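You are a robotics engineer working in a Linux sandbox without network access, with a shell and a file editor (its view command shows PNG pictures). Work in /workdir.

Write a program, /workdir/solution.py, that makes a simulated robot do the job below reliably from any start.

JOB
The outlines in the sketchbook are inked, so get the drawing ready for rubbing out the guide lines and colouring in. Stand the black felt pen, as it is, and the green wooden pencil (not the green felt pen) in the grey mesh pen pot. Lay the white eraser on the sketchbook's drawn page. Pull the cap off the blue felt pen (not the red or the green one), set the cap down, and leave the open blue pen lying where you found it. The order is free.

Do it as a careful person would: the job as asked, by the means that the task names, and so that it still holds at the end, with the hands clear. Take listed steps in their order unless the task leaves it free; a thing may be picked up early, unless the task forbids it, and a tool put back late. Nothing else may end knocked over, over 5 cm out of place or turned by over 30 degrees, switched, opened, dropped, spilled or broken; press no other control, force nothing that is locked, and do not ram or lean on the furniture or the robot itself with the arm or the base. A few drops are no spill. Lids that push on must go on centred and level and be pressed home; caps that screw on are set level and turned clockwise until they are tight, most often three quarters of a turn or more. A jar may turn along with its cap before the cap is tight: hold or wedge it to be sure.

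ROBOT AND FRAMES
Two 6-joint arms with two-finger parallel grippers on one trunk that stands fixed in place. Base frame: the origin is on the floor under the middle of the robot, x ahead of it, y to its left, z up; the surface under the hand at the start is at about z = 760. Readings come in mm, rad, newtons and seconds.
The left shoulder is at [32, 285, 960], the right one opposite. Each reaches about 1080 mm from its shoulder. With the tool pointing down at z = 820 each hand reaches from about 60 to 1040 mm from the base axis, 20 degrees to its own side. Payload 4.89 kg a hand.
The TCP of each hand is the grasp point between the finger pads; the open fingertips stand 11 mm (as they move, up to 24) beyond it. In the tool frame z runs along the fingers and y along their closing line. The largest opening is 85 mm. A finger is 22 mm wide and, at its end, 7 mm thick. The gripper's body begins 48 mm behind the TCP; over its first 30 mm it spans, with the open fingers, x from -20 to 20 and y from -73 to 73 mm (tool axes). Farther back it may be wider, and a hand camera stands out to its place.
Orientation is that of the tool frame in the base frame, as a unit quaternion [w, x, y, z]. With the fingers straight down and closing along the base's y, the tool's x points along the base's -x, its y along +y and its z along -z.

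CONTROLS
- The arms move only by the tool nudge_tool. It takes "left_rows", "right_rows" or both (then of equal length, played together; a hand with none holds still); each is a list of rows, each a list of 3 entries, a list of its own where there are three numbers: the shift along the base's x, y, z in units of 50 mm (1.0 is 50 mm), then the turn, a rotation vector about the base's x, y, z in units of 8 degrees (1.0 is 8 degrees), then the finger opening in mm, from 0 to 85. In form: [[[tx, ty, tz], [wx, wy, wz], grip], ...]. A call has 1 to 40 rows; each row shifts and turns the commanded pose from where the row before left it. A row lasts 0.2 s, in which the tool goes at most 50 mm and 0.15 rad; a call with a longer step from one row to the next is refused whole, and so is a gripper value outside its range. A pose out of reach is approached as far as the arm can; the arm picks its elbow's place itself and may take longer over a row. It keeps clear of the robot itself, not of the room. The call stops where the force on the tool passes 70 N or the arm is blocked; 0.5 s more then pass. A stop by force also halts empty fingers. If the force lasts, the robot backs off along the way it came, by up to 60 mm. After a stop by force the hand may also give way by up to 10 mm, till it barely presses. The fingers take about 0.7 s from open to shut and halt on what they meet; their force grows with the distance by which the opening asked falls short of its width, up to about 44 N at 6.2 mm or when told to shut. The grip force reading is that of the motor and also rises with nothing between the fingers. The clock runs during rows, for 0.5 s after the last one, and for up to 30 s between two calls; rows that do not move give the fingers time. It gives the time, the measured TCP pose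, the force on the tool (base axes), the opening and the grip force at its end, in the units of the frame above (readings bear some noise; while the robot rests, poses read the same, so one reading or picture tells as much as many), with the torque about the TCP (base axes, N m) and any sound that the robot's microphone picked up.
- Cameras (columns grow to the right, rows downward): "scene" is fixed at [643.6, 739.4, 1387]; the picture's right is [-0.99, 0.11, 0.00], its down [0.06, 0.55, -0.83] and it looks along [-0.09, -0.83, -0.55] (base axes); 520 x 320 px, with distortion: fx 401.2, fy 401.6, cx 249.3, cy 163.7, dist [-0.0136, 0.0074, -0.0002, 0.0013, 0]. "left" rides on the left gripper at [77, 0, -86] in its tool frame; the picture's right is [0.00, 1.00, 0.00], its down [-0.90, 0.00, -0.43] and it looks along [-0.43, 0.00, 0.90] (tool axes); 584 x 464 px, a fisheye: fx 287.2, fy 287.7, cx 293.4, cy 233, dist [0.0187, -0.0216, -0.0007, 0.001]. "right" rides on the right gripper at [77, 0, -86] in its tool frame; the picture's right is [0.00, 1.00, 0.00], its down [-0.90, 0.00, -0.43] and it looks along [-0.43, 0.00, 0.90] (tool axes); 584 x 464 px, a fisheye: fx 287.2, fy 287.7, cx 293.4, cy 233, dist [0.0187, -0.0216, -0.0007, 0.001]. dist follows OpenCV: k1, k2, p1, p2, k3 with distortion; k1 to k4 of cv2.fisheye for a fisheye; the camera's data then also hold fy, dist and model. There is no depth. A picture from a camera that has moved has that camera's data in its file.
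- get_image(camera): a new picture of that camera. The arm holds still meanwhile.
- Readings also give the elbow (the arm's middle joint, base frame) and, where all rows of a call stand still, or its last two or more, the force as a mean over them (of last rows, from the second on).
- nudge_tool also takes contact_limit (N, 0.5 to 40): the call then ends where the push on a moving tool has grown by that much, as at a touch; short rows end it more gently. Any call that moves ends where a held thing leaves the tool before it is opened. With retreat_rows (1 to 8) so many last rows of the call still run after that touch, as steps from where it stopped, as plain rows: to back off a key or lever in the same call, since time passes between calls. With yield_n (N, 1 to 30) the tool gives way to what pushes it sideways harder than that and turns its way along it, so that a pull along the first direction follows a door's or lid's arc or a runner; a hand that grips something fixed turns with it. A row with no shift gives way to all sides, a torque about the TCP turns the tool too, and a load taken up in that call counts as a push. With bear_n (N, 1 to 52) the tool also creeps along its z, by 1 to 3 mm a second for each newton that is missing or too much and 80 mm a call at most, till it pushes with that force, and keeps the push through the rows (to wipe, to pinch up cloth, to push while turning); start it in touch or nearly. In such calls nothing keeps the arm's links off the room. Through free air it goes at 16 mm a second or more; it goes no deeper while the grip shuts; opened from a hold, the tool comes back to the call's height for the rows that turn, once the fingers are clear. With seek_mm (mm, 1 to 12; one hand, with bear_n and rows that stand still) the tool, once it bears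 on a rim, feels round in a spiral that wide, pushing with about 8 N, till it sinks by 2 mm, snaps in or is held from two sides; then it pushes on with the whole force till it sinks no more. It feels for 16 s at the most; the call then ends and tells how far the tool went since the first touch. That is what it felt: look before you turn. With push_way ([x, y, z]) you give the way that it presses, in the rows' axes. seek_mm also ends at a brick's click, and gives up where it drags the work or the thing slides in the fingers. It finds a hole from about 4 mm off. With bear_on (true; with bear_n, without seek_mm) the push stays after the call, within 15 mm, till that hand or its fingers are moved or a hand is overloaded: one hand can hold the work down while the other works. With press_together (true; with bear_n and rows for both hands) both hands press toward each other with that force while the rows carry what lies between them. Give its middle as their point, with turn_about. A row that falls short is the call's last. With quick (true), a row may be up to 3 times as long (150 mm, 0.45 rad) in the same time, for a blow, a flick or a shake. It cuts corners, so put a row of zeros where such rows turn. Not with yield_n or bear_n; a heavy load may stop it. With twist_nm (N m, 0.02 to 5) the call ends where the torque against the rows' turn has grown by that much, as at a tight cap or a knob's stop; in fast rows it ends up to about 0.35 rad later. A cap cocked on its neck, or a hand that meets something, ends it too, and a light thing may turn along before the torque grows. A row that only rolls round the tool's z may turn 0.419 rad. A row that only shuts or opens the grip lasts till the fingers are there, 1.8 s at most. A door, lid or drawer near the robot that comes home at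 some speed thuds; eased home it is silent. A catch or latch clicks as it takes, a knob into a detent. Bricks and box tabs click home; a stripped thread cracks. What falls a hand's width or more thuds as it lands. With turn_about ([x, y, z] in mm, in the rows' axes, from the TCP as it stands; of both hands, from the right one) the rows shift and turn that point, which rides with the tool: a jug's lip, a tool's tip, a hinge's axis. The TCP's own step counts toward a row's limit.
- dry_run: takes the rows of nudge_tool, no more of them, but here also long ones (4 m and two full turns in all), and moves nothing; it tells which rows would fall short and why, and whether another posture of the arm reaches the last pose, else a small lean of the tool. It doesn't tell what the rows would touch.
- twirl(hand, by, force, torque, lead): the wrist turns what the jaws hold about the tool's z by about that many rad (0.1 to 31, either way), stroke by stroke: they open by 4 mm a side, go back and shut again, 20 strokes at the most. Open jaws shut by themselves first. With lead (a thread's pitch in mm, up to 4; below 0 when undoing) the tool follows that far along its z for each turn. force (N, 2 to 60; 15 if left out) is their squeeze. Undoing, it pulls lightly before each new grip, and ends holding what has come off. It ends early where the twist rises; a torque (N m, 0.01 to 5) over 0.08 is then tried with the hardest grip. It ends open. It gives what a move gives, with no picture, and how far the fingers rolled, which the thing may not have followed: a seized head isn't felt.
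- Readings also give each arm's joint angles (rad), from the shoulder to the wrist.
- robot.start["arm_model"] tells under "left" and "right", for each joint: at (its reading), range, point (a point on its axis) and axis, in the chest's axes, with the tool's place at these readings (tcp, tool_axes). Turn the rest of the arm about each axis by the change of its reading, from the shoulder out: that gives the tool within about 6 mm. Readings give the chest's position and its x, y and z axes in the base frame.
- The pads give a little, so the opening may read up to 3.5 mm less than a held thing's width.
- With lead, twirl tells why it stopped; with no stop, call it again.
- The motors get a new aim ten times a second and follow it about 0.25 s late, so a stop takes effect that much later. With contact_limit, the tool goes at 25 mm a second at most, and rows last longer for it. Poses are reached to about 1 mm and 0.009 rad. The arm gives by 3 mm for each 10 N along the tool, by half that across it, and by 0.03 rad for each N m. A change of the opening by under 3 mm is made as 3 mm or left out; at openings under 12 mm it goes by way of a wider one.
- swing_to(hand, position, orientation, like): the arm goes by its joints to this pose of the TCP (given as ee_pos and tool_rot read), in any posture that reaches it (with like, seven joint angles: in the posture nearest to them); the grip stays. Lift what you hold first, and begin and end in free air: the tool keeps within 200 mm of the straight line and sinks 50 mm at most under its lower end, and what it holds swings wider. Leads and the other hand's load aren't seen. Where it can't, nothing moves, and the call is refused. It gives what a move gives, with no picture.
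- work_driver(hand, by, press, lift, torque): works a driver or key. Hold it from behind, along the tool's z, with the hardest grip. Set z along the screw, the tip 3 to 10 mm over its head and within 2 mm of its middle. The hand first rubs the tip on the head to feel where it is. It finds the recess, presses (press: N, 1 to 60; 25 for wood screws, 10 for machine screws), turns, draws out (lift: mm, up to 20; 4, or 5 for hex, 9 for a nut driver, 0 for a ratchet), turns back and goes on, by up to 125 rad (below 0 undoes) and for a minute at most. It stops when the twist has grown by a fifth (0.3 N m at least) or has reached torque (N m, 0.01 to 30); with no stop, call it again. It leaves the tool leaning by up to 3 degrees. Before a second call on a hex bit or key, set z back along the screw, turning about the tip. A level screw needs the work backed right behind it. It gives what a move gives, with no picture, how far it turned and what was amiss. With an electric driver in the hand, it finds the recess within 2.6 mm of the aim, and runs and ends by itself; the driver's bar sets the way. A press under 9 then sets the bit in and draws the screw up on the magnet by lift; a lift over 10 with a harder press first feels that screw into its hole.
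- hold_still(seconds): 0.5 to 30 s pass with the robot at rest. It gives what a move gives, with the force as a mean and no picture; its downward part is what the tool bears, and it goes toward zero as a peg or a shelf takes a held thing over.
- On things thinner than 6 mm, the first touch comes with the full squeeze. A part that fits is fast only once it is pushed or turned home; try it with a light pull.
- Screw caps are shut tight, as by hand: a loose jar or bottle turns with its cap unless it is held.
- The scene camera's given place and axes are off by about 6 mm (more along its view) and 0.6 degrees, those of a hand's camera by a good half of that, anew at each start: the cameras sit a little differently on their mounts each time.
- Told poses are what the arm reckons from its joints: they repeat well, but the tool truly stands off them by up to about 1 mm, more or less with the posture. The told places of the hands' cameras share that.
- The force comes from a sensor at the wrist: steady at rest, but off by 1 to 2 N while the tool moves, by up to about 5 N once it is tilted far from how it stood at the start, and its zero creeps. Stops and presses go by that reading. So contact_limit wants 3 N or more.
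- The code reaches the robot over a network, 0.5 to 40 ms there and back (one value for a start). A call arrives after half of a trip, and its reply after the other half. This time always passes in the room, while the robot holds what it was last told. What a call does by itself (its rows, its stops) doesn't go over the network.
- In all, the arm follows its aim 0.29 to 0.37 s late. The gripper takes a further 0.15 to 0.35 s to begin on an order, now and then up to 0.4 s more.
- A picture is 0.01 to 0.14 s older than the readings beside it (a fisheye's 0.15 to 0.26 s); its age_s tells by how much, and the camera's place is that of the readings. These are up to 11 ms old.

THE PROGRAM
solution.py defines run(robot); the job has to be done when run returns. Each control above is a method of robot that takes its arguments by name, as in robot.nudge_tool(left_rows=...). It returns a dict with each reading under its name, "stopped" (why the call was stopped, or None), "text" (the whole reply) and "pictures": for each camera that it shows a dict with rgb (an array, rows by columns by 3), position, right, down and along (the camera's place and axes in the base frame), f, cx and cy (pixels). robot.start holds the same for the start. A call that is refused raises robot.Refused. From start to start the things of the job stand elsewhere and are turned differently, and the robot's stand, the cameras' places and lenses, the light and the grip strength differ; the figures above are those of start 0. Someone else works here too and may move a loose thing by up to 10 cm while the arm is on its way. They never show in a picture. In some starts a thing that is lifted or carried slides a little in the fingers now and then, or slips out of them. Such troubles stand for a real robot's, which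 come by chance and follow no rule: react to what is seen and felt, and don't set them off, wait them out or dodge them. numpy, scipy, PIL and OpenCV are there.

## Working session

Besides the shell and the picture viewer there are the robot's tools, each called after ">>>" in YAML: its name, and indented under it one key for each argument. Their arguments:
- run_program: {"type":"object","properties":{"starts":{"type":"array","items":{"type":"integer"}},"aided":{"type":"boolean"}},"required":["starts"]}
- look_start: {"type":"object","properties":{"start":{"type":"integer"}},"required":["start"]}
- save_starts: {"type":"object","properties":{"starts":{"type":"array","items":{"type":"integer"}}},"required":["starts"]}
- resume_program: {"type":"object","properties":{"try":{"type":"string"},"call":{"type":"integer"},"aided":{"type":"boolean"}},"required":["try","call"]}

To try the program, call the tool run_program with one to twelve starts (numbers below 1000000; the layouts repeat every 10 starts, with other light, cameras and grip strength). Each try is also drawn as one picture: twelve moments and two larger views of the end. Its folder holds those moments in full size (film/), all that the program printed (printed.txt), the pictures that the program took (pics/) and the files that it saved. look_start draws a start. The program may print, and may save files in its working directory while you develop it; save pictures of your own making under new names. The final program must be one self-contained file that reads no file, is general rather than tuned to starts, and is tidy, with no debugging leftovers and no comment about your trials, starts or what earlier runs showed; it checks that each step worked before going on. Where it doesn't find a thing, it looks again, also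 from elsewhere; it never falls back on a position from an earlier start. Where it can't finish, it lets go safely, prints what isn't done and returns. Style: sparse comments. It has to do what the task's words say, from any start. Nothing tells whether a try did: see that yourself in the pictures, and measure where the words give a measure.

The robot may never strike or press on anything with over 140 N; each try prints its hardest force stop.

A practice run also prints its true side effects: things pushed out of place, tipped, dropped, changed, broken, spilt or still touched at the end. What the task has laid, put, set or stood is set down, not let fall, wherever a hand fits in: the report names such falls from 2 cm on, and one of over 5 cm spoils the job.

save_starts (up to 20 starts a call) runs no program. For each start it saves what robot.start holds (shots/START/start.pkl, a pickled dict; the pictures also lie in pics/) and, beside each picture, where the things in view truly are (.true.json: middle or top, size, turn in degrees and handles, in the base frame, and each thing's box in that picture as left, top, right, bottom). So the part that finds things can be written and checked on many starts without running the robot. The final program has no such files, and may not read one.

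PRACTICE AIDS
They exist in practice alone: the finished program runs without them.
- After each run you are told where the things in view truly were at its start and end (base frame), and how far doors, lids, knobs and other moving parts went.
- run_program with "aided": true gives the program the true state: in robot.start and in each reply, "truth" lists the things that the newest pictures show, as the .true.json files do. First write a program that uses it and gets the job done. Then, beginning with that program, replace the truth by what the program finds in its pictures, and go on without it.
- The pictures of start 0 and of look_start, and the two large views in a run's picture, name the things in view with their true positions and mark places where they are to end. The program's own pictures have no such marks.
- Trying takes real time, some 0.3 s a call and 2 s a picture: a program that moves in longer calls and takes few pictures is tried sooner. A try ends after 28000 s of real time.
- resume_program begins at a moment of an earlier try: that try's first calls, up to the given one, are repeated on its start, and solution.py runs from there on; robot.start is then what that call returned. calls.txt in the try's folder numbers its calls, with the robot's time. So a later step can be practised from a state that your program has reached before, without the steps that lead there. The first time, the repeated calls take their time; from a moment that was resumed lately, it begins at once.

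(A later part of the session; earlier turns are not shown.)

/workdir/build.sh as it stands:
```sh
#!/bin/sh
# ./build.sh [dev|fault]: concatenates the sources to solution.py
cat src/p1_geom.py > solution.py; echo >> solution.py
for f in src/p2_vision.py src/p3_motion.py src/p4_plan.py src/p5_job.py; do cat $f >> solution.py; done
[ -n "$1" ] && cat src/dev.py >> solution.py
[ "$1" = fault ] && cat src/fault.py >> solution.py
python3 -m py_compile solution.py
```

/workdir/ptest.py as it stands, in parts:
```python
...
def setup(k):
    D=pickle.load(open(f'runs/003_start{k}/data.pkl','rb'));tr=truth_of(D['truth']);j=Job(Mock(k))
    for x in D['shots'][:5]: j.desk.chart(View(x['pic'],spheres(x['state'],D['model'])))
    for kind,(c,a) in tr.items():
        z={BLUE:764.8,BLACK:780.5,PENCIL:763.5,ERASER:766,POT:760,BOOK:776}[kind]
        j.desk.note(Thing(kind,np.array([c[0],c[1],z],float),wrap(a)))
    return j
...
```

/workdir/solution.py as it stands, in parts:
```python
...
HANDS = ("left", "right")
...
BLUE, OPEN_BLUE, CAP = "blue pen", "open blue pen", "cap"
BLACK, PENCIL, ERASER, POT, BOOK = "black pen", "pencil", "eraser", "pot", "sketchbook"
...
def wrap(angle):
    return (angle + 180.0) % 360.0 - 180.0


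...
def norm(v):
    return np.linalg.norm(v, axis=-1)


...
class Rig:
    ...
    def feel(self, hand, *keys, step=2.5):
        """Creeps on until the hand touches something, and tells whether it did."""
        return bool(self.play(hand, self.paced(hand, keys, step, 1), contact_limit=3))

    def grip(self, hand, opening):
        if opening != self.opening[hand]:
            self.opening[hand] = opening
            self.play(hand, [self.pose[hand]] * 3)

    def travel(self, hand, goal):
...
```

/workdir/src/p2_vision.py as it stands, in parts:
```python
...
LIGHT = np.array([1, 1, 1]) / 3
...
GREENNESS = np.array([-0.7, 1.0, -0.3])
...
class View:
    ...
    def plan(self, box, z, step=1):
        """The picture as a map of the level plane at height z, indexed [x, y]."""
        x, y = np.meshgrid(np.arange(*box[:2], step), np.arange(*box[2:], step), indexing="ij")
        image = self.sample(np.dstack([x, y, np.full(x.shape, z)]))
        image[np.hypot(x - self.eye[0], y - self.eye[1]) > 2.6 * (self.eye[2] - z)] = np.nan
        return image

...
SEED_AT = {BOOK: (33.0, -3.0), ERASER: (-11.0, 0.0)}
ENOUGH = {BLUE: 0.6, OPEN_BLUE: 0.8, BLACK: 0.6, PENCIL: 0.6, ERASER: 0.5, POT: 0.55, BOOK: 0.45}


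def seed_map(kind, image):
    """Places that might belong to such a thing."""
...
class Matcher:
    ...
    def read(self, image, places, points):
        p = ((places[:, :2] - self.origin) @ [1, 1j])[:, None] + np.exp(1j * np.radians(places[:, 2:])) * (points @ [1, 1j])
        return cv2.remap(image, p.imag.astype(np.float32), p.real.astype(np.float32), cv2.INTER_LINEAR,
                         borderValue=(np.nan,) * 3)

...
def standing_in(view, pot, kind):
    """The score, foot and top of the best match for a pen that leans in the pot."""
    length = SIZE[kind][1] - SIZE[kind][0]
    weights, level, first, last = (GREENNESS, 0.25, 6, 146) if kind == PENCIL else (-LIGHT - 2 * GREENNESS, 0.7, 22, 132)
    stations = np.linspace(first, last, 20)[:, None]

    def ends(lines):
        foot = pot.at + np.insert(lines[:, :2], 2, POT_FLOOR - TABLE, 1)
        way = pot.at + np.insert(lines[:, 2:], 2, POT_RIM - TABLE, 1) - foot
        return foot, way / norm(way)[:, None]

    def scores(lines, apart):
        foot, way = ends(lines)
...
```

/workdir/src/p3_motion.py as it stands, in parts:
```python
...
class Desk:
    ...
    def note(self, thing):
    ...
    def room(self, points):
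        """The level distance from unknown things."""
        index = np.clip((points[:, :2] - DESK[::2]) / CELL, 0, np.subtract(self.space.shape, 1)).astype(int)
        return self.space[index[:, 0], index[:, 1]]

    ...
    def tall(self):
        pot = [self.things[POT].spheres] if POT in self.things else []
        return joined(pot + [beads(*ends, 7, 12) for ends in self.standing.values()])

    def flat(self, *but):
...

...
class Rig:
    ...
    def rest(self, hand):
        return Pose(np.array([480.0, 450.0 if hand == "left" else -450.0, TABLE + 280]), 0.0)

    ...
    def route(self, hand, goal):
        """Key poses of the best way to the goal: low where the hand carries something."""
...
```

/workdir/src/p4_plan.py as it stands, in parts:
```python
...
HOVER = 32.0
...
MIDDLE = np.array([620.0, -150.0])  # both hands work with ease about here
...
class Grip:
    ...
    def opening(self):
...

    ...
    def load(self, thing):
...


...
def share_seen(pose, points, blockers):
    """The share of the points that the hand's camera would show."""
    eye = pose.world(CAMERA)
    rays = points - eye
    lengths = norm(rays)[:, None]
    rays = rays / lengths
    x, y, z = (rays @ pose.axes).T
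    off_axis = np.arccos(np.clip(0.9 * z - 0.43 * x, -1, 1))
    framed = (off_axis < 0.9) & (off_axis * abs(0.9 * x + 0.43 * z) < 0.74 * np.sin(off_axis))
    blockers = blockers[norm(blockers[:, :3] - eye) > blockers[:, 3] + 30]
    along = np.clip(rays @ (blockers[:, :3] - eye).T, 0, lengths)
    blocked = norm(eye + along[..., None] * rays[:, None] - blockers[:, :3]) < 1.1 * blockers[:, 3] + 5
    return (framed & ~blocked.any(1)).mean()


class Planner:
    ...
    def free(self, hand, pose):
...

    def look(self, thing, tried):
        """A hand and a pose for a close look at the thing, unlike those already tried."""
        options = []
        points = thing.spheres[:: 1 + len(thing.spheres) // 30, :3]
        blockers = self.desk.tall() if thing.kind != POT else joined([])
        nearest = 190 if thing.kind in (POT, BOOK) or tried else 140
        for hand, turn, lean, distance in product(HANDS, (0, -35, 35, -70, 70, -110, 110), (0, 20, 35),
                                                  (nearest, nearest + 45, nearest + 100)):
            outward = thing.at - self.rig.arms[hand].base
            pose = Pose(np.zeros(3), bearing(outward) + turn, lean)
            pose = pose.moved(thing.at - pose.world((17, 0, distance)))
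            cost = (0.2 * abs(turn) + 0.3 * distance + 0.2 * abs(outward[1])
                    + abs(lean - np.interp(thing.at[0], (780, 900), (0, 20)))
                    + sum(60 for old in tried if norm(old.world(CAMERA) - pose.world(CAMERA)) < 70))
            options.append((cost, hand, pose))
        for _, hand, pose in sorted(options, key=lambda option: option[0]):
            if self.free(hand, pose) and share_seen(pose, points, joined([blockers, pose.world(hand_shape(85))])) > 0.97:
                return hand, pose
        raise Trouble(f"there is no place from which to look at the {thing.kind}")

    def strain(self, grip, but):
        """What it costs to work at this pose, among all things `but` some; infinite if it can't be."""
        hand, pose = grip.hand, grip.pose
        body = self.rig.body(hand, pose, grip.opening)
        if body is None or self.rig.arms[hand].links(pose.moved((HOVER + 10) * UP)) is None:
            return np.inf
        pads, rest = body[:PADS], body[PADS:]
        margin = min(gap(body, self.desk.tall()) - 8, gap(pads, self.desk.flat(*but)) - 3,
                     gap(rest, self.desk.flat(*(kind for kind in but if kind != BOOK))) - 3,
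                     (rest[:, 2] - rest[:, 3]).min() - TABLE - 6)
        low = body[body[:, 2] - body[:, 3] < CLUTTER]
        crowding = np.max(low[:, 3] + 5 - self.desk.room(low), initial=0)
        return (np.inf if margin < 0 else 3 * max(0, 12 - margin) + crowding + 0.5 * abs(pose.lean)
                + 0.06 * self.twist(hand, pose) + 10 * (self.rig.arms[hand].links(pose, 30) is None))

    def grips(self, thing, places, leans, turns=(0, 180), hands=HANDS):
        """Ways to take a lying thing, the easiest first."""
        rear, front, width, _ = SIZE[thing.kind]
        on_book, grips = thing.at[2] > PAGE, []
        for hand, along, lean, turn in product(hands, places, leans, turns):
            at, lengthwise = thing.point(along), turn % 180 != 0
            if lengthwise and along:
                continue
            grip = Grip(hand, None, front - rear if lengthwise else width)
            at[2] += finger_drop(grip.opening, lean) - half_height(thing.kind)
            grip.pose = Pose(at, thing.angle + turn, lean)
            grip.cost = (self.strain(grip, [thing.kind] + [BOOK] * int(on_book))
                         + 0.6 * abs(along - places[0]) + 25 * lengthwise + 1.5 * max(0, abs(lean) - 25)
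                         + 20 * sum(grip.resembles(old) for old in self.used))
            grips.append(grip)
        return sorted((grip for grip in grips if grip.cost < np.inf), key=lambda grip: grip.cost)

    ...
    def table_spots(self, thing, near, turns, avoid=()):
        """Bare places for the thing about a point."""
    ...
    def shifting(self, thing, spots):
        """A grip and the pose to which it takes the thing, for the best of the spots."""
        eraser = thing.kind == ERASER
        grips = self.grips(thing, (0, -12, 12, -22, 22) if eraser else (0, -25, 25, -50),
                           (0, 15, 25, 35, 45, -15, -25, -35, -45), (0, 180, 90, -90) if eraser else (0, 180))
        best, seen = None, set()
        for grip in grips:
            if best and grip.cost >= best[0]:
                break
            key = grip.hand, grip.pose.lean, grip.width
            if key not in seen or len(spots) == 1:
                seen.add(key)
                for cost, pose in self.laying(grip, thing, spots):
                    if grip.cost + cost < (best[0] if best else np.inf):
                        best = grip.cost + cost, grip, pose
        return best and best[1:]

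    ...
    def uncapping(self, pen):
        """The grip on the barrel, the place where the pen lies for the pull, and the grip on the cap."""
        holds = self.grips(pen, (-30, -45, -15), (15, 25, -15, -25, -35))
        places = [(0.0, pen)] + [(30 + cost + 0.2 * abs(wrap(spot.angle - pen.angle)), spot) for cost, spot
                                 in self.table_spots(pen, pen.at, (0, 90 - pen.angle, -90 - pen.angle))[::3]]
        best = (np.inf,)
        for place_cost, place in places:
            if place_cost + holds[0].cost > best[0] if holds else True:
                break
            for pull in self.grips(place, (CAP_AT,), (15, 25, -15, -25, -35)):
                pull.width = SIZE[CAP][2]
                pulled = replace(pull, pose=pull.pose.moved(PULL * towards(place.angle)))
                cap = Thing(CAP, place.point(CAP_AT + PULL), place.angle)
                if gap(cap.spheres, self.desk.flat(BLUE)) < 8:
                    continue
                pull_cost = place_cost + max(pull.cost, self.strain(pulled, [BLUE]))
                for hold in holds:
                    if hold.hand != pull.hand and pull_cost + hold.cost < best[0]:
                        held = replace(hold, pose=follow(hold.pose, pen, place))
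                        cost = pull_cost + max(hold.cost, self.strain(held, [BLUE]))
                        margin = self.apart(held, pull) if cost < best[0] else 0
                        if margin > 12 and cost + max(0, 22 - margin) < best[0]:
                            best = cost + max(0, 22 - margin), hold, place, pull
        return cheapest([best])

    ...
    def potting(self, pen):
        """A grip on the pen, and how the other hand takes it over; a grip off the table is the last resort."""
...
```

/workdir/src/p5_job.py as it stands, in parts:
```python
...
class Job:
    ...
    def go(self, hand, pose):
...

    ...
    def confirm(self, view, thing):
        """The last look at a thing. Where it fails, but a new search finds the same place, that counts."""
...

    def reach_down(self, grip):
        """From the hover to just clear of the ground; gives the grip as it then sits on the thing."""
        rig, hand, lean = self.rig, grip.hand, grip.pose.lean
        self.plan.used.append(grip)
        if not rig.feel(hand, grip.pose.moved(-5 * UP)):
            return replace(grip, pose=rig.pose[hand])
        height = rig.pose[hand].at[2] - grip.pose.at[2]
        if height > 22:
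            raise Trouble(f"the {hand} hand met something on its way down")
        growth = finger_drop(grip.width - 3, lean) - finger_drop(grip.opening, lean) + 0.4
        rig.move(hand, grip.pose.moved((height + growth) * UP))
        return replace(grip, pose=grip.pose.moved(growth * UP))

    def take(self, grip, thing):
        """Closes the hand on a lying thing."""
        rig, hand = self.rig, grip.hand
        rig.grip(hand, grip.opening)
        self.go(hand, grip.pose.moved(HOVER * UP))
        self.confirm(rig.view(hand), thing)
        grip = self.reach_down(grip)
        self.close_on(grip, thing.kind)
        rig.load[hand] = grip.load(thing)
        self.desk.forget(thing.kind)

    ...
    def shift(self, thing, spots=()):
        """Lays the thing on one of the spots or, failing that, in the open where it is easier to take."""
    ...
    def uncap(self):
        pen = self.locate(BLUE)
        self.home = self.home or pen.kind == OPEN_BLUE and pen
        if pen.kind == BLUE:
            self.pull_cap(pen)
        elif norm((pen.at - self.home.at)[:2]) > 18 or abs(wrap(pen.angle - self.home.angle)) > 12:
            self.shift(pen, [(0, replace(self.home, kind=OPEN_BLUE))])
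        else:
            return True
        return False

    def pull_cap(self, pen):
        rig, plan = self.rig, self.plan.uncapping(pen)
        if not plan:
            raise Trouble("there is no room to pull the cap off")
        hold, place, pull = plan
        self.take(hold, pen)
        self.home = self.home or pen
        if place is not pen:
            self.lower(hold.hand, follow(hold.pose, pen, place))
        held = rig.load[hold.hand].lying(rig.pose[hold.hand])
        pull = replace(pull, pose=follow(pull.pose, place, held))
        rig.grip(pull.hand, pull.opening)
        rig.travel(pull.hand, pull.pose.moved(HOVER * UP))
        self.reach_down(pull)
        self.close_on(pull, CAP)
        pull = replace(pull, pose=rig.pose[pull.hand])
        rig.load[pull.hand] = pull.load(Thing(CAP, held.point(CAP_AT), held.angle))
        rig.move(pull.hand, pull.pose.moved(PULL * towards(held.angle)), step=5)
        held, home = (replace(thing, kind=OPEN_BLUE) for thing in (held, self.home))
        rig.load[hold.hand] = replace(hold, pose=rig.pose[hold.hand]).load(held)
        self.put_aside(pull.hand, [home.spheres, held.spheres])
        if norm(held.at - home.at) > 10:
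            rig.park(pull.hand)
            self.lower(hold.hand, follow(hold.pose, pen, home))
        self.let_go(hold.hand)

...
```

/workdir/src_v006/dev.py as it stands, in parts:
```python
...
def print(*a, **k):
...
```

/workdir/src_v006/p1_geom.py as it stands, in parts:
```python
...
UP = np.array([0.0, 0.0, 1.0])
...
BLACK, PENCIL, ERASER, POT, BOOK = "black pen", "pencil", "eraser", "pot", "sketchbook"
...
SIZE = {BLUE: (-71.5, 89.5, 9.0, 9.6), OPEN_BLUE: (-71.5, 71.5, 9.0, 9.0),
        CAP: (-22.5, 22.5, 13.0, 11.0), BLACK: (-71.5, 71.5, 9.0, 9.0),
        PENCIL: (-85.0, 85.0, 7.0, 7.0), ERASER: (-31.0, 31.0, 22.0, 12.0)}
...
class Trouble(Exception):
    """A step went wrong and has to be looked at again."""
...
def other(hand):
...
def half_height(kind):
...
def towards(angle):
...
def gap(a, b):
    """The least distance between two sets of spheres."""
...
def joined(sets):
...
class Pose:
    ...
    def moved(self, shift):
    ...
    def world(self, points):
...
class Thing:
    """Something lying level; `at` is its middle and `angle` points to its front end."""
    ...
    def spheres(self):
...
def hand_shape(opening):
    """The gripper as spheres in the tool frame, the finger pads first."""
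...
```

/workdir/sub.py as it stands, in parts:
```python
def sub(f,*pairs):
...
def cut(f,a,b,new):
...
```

View /workdir/runs/009_start46/film.png

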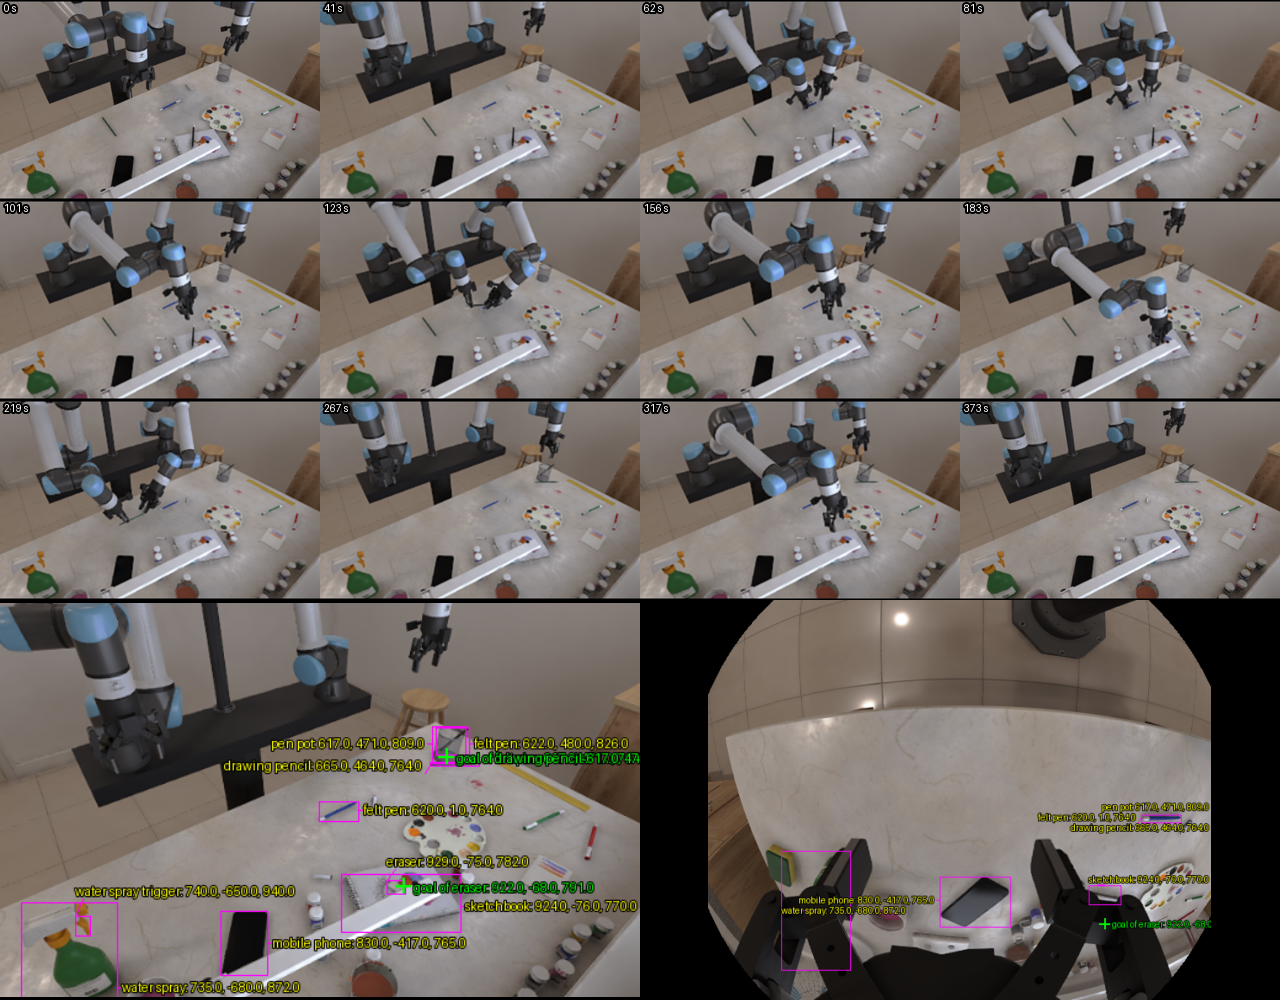

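```bash
cd /workdir; export PYTHONPATH=$PYTHONPATH:/workdir; python3 - <<'E'
from sub import *
cut('p4_plan.py','        for _, hand, pose in sorted(options, key=lambda option: option[0]):','    def strain(self, grip, but):',
'''        best = (np.inf,)
        for cost, hand, pose in sorted(options, key=lambda option: option[0]):
            if cost < best[0] and self.free(hand, pose):
                cost += 1500 * (1 - share_seen(pose, points, joined([blockers, pose.world(hand_shape(85))])))
                if cost < best[0]:
                    best = cost, hand, pose
        if len(best) == 1:
            raise Trouble(f"there is no place from which to look at the {thing.kind}")
        return best[1:]

''')
sub('p4_plan.py',
('''        eraser = thing.kind == ERASER
        grips = self.grips(thing, (0, -12, 12, -22, 22) if eraser else (0, -25, 25, -50),
                           (0, 15, 25, 35, 45, -15, -25, -35, -45), (0, 180, 90, -90) if eraser else (0, 180))
''','''        grips = self.grips(thing, SIZE[thing.kind][0] * np.array([0, 0.38, -0.38, 0.7, -0.7, 0.86]),
                           (0, 15, 25, 35, 45, -15, -25, -35, -45), (0, 180, 90, -90)[:4 if thing.kind == ERASER else 2])
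'''))
E
cat sub.py; sed -n '/def look/,/def strain/p' src/p4_plan.py; ./build.sh
cat > near.py <<'E'
# a pen that lies against the pot: is there a way to get it?
from ptest import *
import copy
rng=np.random.default_rng(int(sys.argv[1]))
for k in map(int,sys.argv[2:]):
    j0=setup(k);out=[];t0=time.time()
    for it in range(6):
        j=copy.deepcopy(j0);T=j.desk.things;p=T[POT].at;a=towards(rng.uniform(0,45));kind=(PENCIL,BLACK)[it%2]
        del T[BLACK]
        if kind==PENCIL: j.desk.standing[BLACK]=np.array([p-22*a+4*UP,p+52*a+126*UP]);del T[ERASER]
        T.pop(kind,0);ang=rng.uniform(0,360);d=rng.uniform(45,60);s=rng.uniform(-50,50)
        pen=Thing(kind,p+d*towards(ang+rng.choice([-90,90]))+s*towards(ang)+half_height(kind)*UP,ang)
        if gap(pen.spheres,j.desk.flat())<3 or j.desk.room(pen.spheres).min()<5: continue
        j.desk.note(pen);h,q=j.plan.look(pen,[]);seen=share_seen(q,pen.spheres[:,:3],j.desk.tall())
        r=j.plan.potting(pen);how='direct'
        if not r:
            r=j.plan.shifting(pen,j.plan.table_spots(pen,MIDDLE,(0,-pen.angle)));how='relay' if r else 'NONE'
        if r:
            g=r[0];h=g.hand;rig=j.rig;rig.opening[h]=g.opening;rig.pose[other(h)]=rig.rest(other(h));rig.pose[h]=rig.rest(h)
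            if rig.route(h,g.pose.moved(HOVER*UP)) is None: how+='-noway'
            rig.pose[h]=g.pose;rig.load[h]=g.load(T.pop(kind))
            if how=='relay' and rig.route(h,r[1].moved(14*UP)) is None: how+='-nocarry'
            if how=='direct' and r[1] and rig.route(h,r[1][0]) is None: how+='-nocarry'
        out.append(f'{kind[:3]} d{d:.0f} s{s:.0f} see{seen:.1f} {how}')
    print(k,out,round(time.time()-t0),flush=True)
E
(python3 near.py 1 0 1 2 3 4 > tmp/r1.txt 2>&1 &) ; python3 near.py 1 5 6 7 8 9; sleep 15; cat tmp/r1.txt
```

```text
def sub(f,*pairs):
    s=open('/workdir/src/'+f).read()
    for a,b in pairs:
        assert s.count(a)==1,(f,a,s.count(a))
        s=s.replace(a,b)
    open('/workdir/src/'+f,'w').write(s)
def cut(f,a,b,new):
    s=open('/workdir/src/'+f).read();i=s.index(a);j=s.index(b,i)
    open('/workdir/src/'+f,'w').write(s[:i]+new+s[j:])
    def look(self, thing, tried):
        """A hand and a pose for a close look at the thing, unlike those already tried."""
        options = []
        points = thing.spheres[:: 1 + len(thing.spheres) // 30, :3]
        blockers = self.desk.tall() if thing.kind != POT else joined([])
        nearest = 190 if thing.kind in (POT, BOOK) or tried else 140
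        for hand, turn, lean, distance in product(HANDS, (0, -35, 35, -70, 70, -110, 110), (0, 20, 35),
                                                  (nearest, nearest + 45, nearest + 100)):
            outward = thing.at - self.rig.arms[hand].base
            pose = Pose(np.zeros(3), bearing(outward) + turn, lean)
            pose = pose.moved(thing.at - pose.world((17, 0, distance)))
            cost = (0.2 * abs(turn) + 0.3 * distance + 0.2 * abs(outward[1])
                    + abs(lean - np.interp(thing.at[0], (780, 900), (0, 20)))
                    + sum(60 for old in tried if norm(old.world(CAMERA) - pose.world(CAMERA)) < 70))
            options.append((cost, hand, pose))
        best = (np.inf,)
        for cost, hand, pose in sorted(options, key=lambda option: option[0]):
            if cost < best[0] and self.free(hand, pose):
                cost += 1500 * (1 - share_seen(pose, points, joined([blockers, pose.world(hand_shape(85))])))
                if cost < best[0]:
                    best = cost, hand, pose
        if len(best) == 1:
            raise Trouble(f"there is no place from which to look at the {thing.kind}")
        return best[1:]

    def strain(self, grip, but):
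5 ['pen d47 s45 see1.0 relay', 'bla d51 s5 see1.0 relay', 'pen d53 s-17 see1.0 relay', 'bla d47 s-10 see1.0 relay', 'bla d56 s4 see1.0 relay'] 5
6 ['pen d60 s2 see1.0 relay', 'bla d54 s42 see1.0 direct', 'bla d49 s34 see1.0 direct-noway', 'bla d48 s30 see1.0 direct'] 2
7 ['bla d45 s15 see0.9 relay'] 1
8 ['pen d48 s33 see1.0 direct', 'bla d51 s-18 see1.0 relay', 'pen d51 s-49 see1.0 direct-noway', 'bla d54 s-12 see1.0 relay', 'bla d53 s-30 see1.0 relay'] 8
9 ['pen d49 s-43 see1.0 direct', 'bla d47 s-12 see1.0 relay', 'pen d52 s9 see1.0 direct', 'bla d52 s-13 see1.0 relay', 'pen d49 s-19 see1.0 direct'] 7
0 ['pen d47 s45 see1.0 direct', 'pen d53 s-17 see1.0 direct', 'bla d47 s-10 see1.0 relay', 'bla d56 s4 see1.0 relay'] 3
1 ['bla d49 s34 see1.0 direct'] 0
2 ['bla d45 s15 see0.9 relay', 'bla d47 s-2 see1.0 relay', 'pen d54 s-48 see1.0 direct'] 4
3 ['pen d48 s33 see1.0 direct', 'pen d51 s-49 see1.0 relay', 'bla d54 s-12 see1.0 relay', 'pen d51 s37 see1.0 direct', 'bla d53 s-30 see1.0 relay'] 7
4 ['pen d49 s-43 see1.0 direct', 'bla d47 s-12 see1.0 direct', 'pen d52 s9 see1.0 direct', 'bla d52 s-13 see1.0 direct', 'pen d49 s-19 see1.0 direct', 'bla d57 s29 see1.0 direct'] 11
```

```bash
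cd /workdir; export PYTHONPATH=$PYTHONPATH:/workdir; python3 - <<'E'
from sub import *
sub('p5_job.py',
('''    def reach_down(self, grip):
''','''    def hover(self, grip):
        self.plan.used.append(grip)
        self.rig.grip(grip.hand, grip.opening)
        self.go(grip.hand, grip.pose.moved(HOVER * UP))

    def reach_down(self, grip):
'''),
('''        self.plan.used.append(grip)
        if not rig.feel(''','''        if not rig.feel('''),
('''        rig.grip(hand, grip.opening)
        self.go(hand, grip.pose.moved(HOVER * UP))
        self.confirm(''','''        self.hover(grip)
        self.confirm('''),
('''        rig.grip(pull.hand, pull.opening)
        rig.travel(pull.hand, pull.pose.moved(HOVER * UP))
''','''        self.hover(pull)
'''),
('''        self.home = self.home or pen.kind == OPEN_BLUE and pen
        if pen.kind == BLUE:
            self.pull_cap(pen)
        elif norm((pen.at - self.home.at)[:2]) > 18 or abs(wrap(pen.angle - self.home.angle)) > 12:
            self.shift(pen, [(0, replace(self.home, kind=OPEN_BLUE))])
''','''        home = self.home or pen
        if pen.kind == BLUE:
            self.pull_cap(pen)
        elif norm((pen.at - home.at)[:2]) > 18 or abs(wrap(pen.angle - home.angle)) > 12:
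            self.shift(pen, [(0, replace(home, kind=OPEN_BLUE))])
'''))
sub('p4_plan.py',
('''        grips = self.grips(thing, SIZE[thing.kind][0] * np.array([0, 0.38, -0.38, 0.7, -0.7, 0.86]),
                           (0, 15, 25, 35, 45, -15, -25, -35, -45), (0, 180, 90, -90)[:4 if thing.kind == ERASER else 2])
''','''        places = SIZE[thing.kind][0] * np.array([0, 0.38, -0.38, 0.7, -0.7, 0.86])
        turns = (0, 180, 90, -90) if thing.kind == ERASER else (0, 180)
        grips = self.grips(thing, places, (0, 15, 25, 35, 45, -15, -25, -35, -45), turns)
'''),
('''            if place_cost + holds[0].cost > best[0] if holds else True:
''','''            if not holds or place_cost + holds[0].cost > best[0]:
'''),
("def grips(self, thing, places, leans, turns=(0, 180), hands=HANDS):","def grips(self, thing, places, leans, turns=(0, 180)):"),
("product(hands, places, leans, turns)","product(HANDS, places, leans, turns)"),
('''        if len(best) == 1:
            raise Trouble(f"there is no place''','''        if best[0] == np.inf:
            raise Trouble(f"there is no place'''))
sub('p2_vision.py',
('''        p = ((places[:, :2] - self.origin) @ [1, 1j])[:, None] + np.exp(1j * np.radians(places[:, 2:])) * (points @ [1, 1j])
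''','''        middles = (places[:, :2] - self.origin) @ [1, 1j]
        p = middles[:, None] + np.exp(1j * np.radians(places[:, 2:])) * (points @ [1, 1j])
'''),
('''    weights, level, first, last = (GREENNESS, 0.25, 6, 146) if kind == PENCIL else (-LIGHT - 2 * GREENNESS, 0.7, 22, 132)
''','''    weights, level, first, last = SHAFT[kind]
'''),
('''ENOUGH = {BLUE''','''ENOUGH = {BLUE'''),
('''ERASER: 0.5, POT: 0.55, BOOK: 0.45}
''','''ERASER: 0.5, POT: 0.55, BOOK: 0.45}
# The colour of a standing pen, its level, and the stretch from the foot over which it shows.
SHAFT = {PENCIL: (GREENNESS, 0.25, 6, 146), BLACK: (-LIGHT - 2 * GREENNESS, 0.7, 22, 132)}
'''))
E
./build.sh; awk 'length>120{print FILENAME":"FNR": "length}' solution.py; python3 -m pyflakes solution.py 2>&1 | head; python3 - <<'E'
import ast,re
s=open('/workdir/solution.py').read();t=ast.parse(s)
names=set()
for n in ast.walk(t):
    if isinstance(n,(ast.FunctionDef,ast.ClassDef)): names.add(n.name)
    if isinstance(n,ast.Name) and isinstance(n.ctx,ast.Store): names.add(n.id)
    if isinstance(n,ast.Attribute) and isinstance(n.ctx,ast.Store): names.add(n.attr)
    if isinstance(n,ast.alias): names.add(n.asname or n.name)
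print([n for n in names if len(re.findall(r'\b'+re.escape(n)+r'\b',s))<2])
# unused locals
for f in ast.walk(t):
    if isinstance(f,ast.FunctionDef):
        st={n.id for n in ast.walk(f) if isinstance(n,ast.Name) and isinstance(n.ctx,ast.Store)}|{a.arg for a in f.args.args}
        ld={n.id for n in ast.walk(f) if isinstance(n,ast.Name) and isinstance(n.ctx,ast.Load)}
        if st-ld-{'_','self'}: print(f.name,st-ld-{'_','self'})
E
grep -n -B3 -A1 "^# -----" solution.py
```

```text
python3.13: No module named pyflakes
[]
share_seen {'y'}
30-    """A step went wrong and has to be looked at again."""
31-
32-
33:# ---------------------------------------------------------------- geometry
34-
--
225-
226-
227-
228:# ---------------------------------------------------------------- vision
229-
--
527-    return (table * 2.0 - 1.0) * seen * (1 + (x ** 2 + y ** 2) / (view.eye[2] - TABLE) ** 2) ** -2
528-
529-
530:# ---------------------------------------------------------------- the desk, as far as it is known
531-
--
591-        return min(over_clutter.min(), (z - radius).min() - CARRY)
592-
593-
594:# ---------------------------------------------------------------- the robot
595-
--
782-        return None
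783-
784-
785:# ---------------------------------------------------------------- planning
786-
--
1035-        return cheapest(options)
1036-
1037-
1038:# ---------------------------------------------------------------- the job
1039-
```

```bash
cd /workdir; export PYTHONPATH=$PYTHONPATH:/workdir; sed -i 's/; echo >> solution.py//' build.sh; python3 - <<'E'
from sub import *
sub('p4_plan.py',("    x, y, z = (rays @ pose.axes).T\n","    x, _, z = (rays @ pose.axes).T\n"))
E
./build.sh; sed -n 222,230p solution.py; tail -5 solution.py; timeout 500 python3 ptest.py 0 3 7 | cut -c1-170
```

```text
        stub = np.sign(self.side) * 25 * left
        return np.vstack([beads(elbow, end, 48, 50), beads(end - stub, bend, 46, 40),
                          beads(bend - 25 * link, centre, 44, 40)])


# ---------------------------------------------------------------- vision

# Weights on log red, green and blue.
LIGHT = np.array([1, 1, 1]) / 3
        print("Not done: " + ", ".join(undone) if undone else "Done.")


def run(robot):
    Job(robot).run()
== 0 pot [625. 204.]
 cap ('r:[621,-93,785] h90 l25 w9 c26', [0.0, 0.0, 0.0], 'l:[621,19,785] h90 l-15 w13 c14') [0.5s]
  black pen l:[835,-74,801] h-47 l15 w9 c19 ('[596,-28,820] h-60 l15', 'r:[643,-111,807] h-60 l-40 w9 c0') -> [628,206,881] h30 l38 34 [2.4s]
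  eraser ('r:[540,246,783] h102 l-15 w22 c29', '[905,-97,799] h129 l-15', array([13., 23.])) [0.8s]
  pencil r:[603,-400,785] h0 l-25 w7 c23 ('[620,-278,822] h-90 l-25', 'l:[620,-171,807] h90 l-40 w7 c0') -> [612,179,901] h-150 l30 76 [1.1s]
== 3 pot [848. 423.]
 cap ('r:[671,-29,785] h90 l15 w9 c12', [0.0, 0.0, 0.0], 'l:[671,68,785] h-90 l15 w13 c12') [0.2s]
  black pen r:[896,-36,801] h-47 l25 w9 c17 ('[620,-22,821] h90 l25', 'l:[620,57,807] h90 l-40 w9 c0') -> [852,424,881] h15 l38 32 [2.6s]
  eraser ('r:[798,-84,783] h85 l15 w22 c19', '[962,-74,799] h29 l15', array([-9.,  8.])) [0.8s]
  pencil r:[653,-350,785] h0 l-25 w7 c22 ('[620,-278,822] h-90 l-25', 'l:[620,-171,807] h90 l-40 w7 c0') -> [823,410,901] h-120 l30 96 [1.1s]
== 7 pot [730. 505.]
 cap ('r:[721,21,785] h90 l15 w9 c12', [0.0, 0.0, 0.0], 'l:[721,118,785] h-90 l15 w13 c12') [0.2s]
  relay l:[949,11,801] h-47 l25 w9 c31 [651,-130,785] h-47 l25
  black pen r:[637,-115,785] h-47 l15 w9 c21 ('[666,-192,820] h60 l15', 'l:[713,-109,807] h60 l-40 w9 c0') -> [733,507,881] h30 l38 30 [4.0s]
  eraser ('r:[780,-40,784] h71 l25 w22 c16', '[985,-25,800] h29 l25', array([-20.,  32.])) [1.0s]
  pencil r:[703,-300,785] h0 l-25 w7 c22 ('[690,-278,822] h-90 l-25', 'l:[690,-171,807] h90 l-40 w7 c0') -> [724,478,901] h-135 l30 81 [1.1s]
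```

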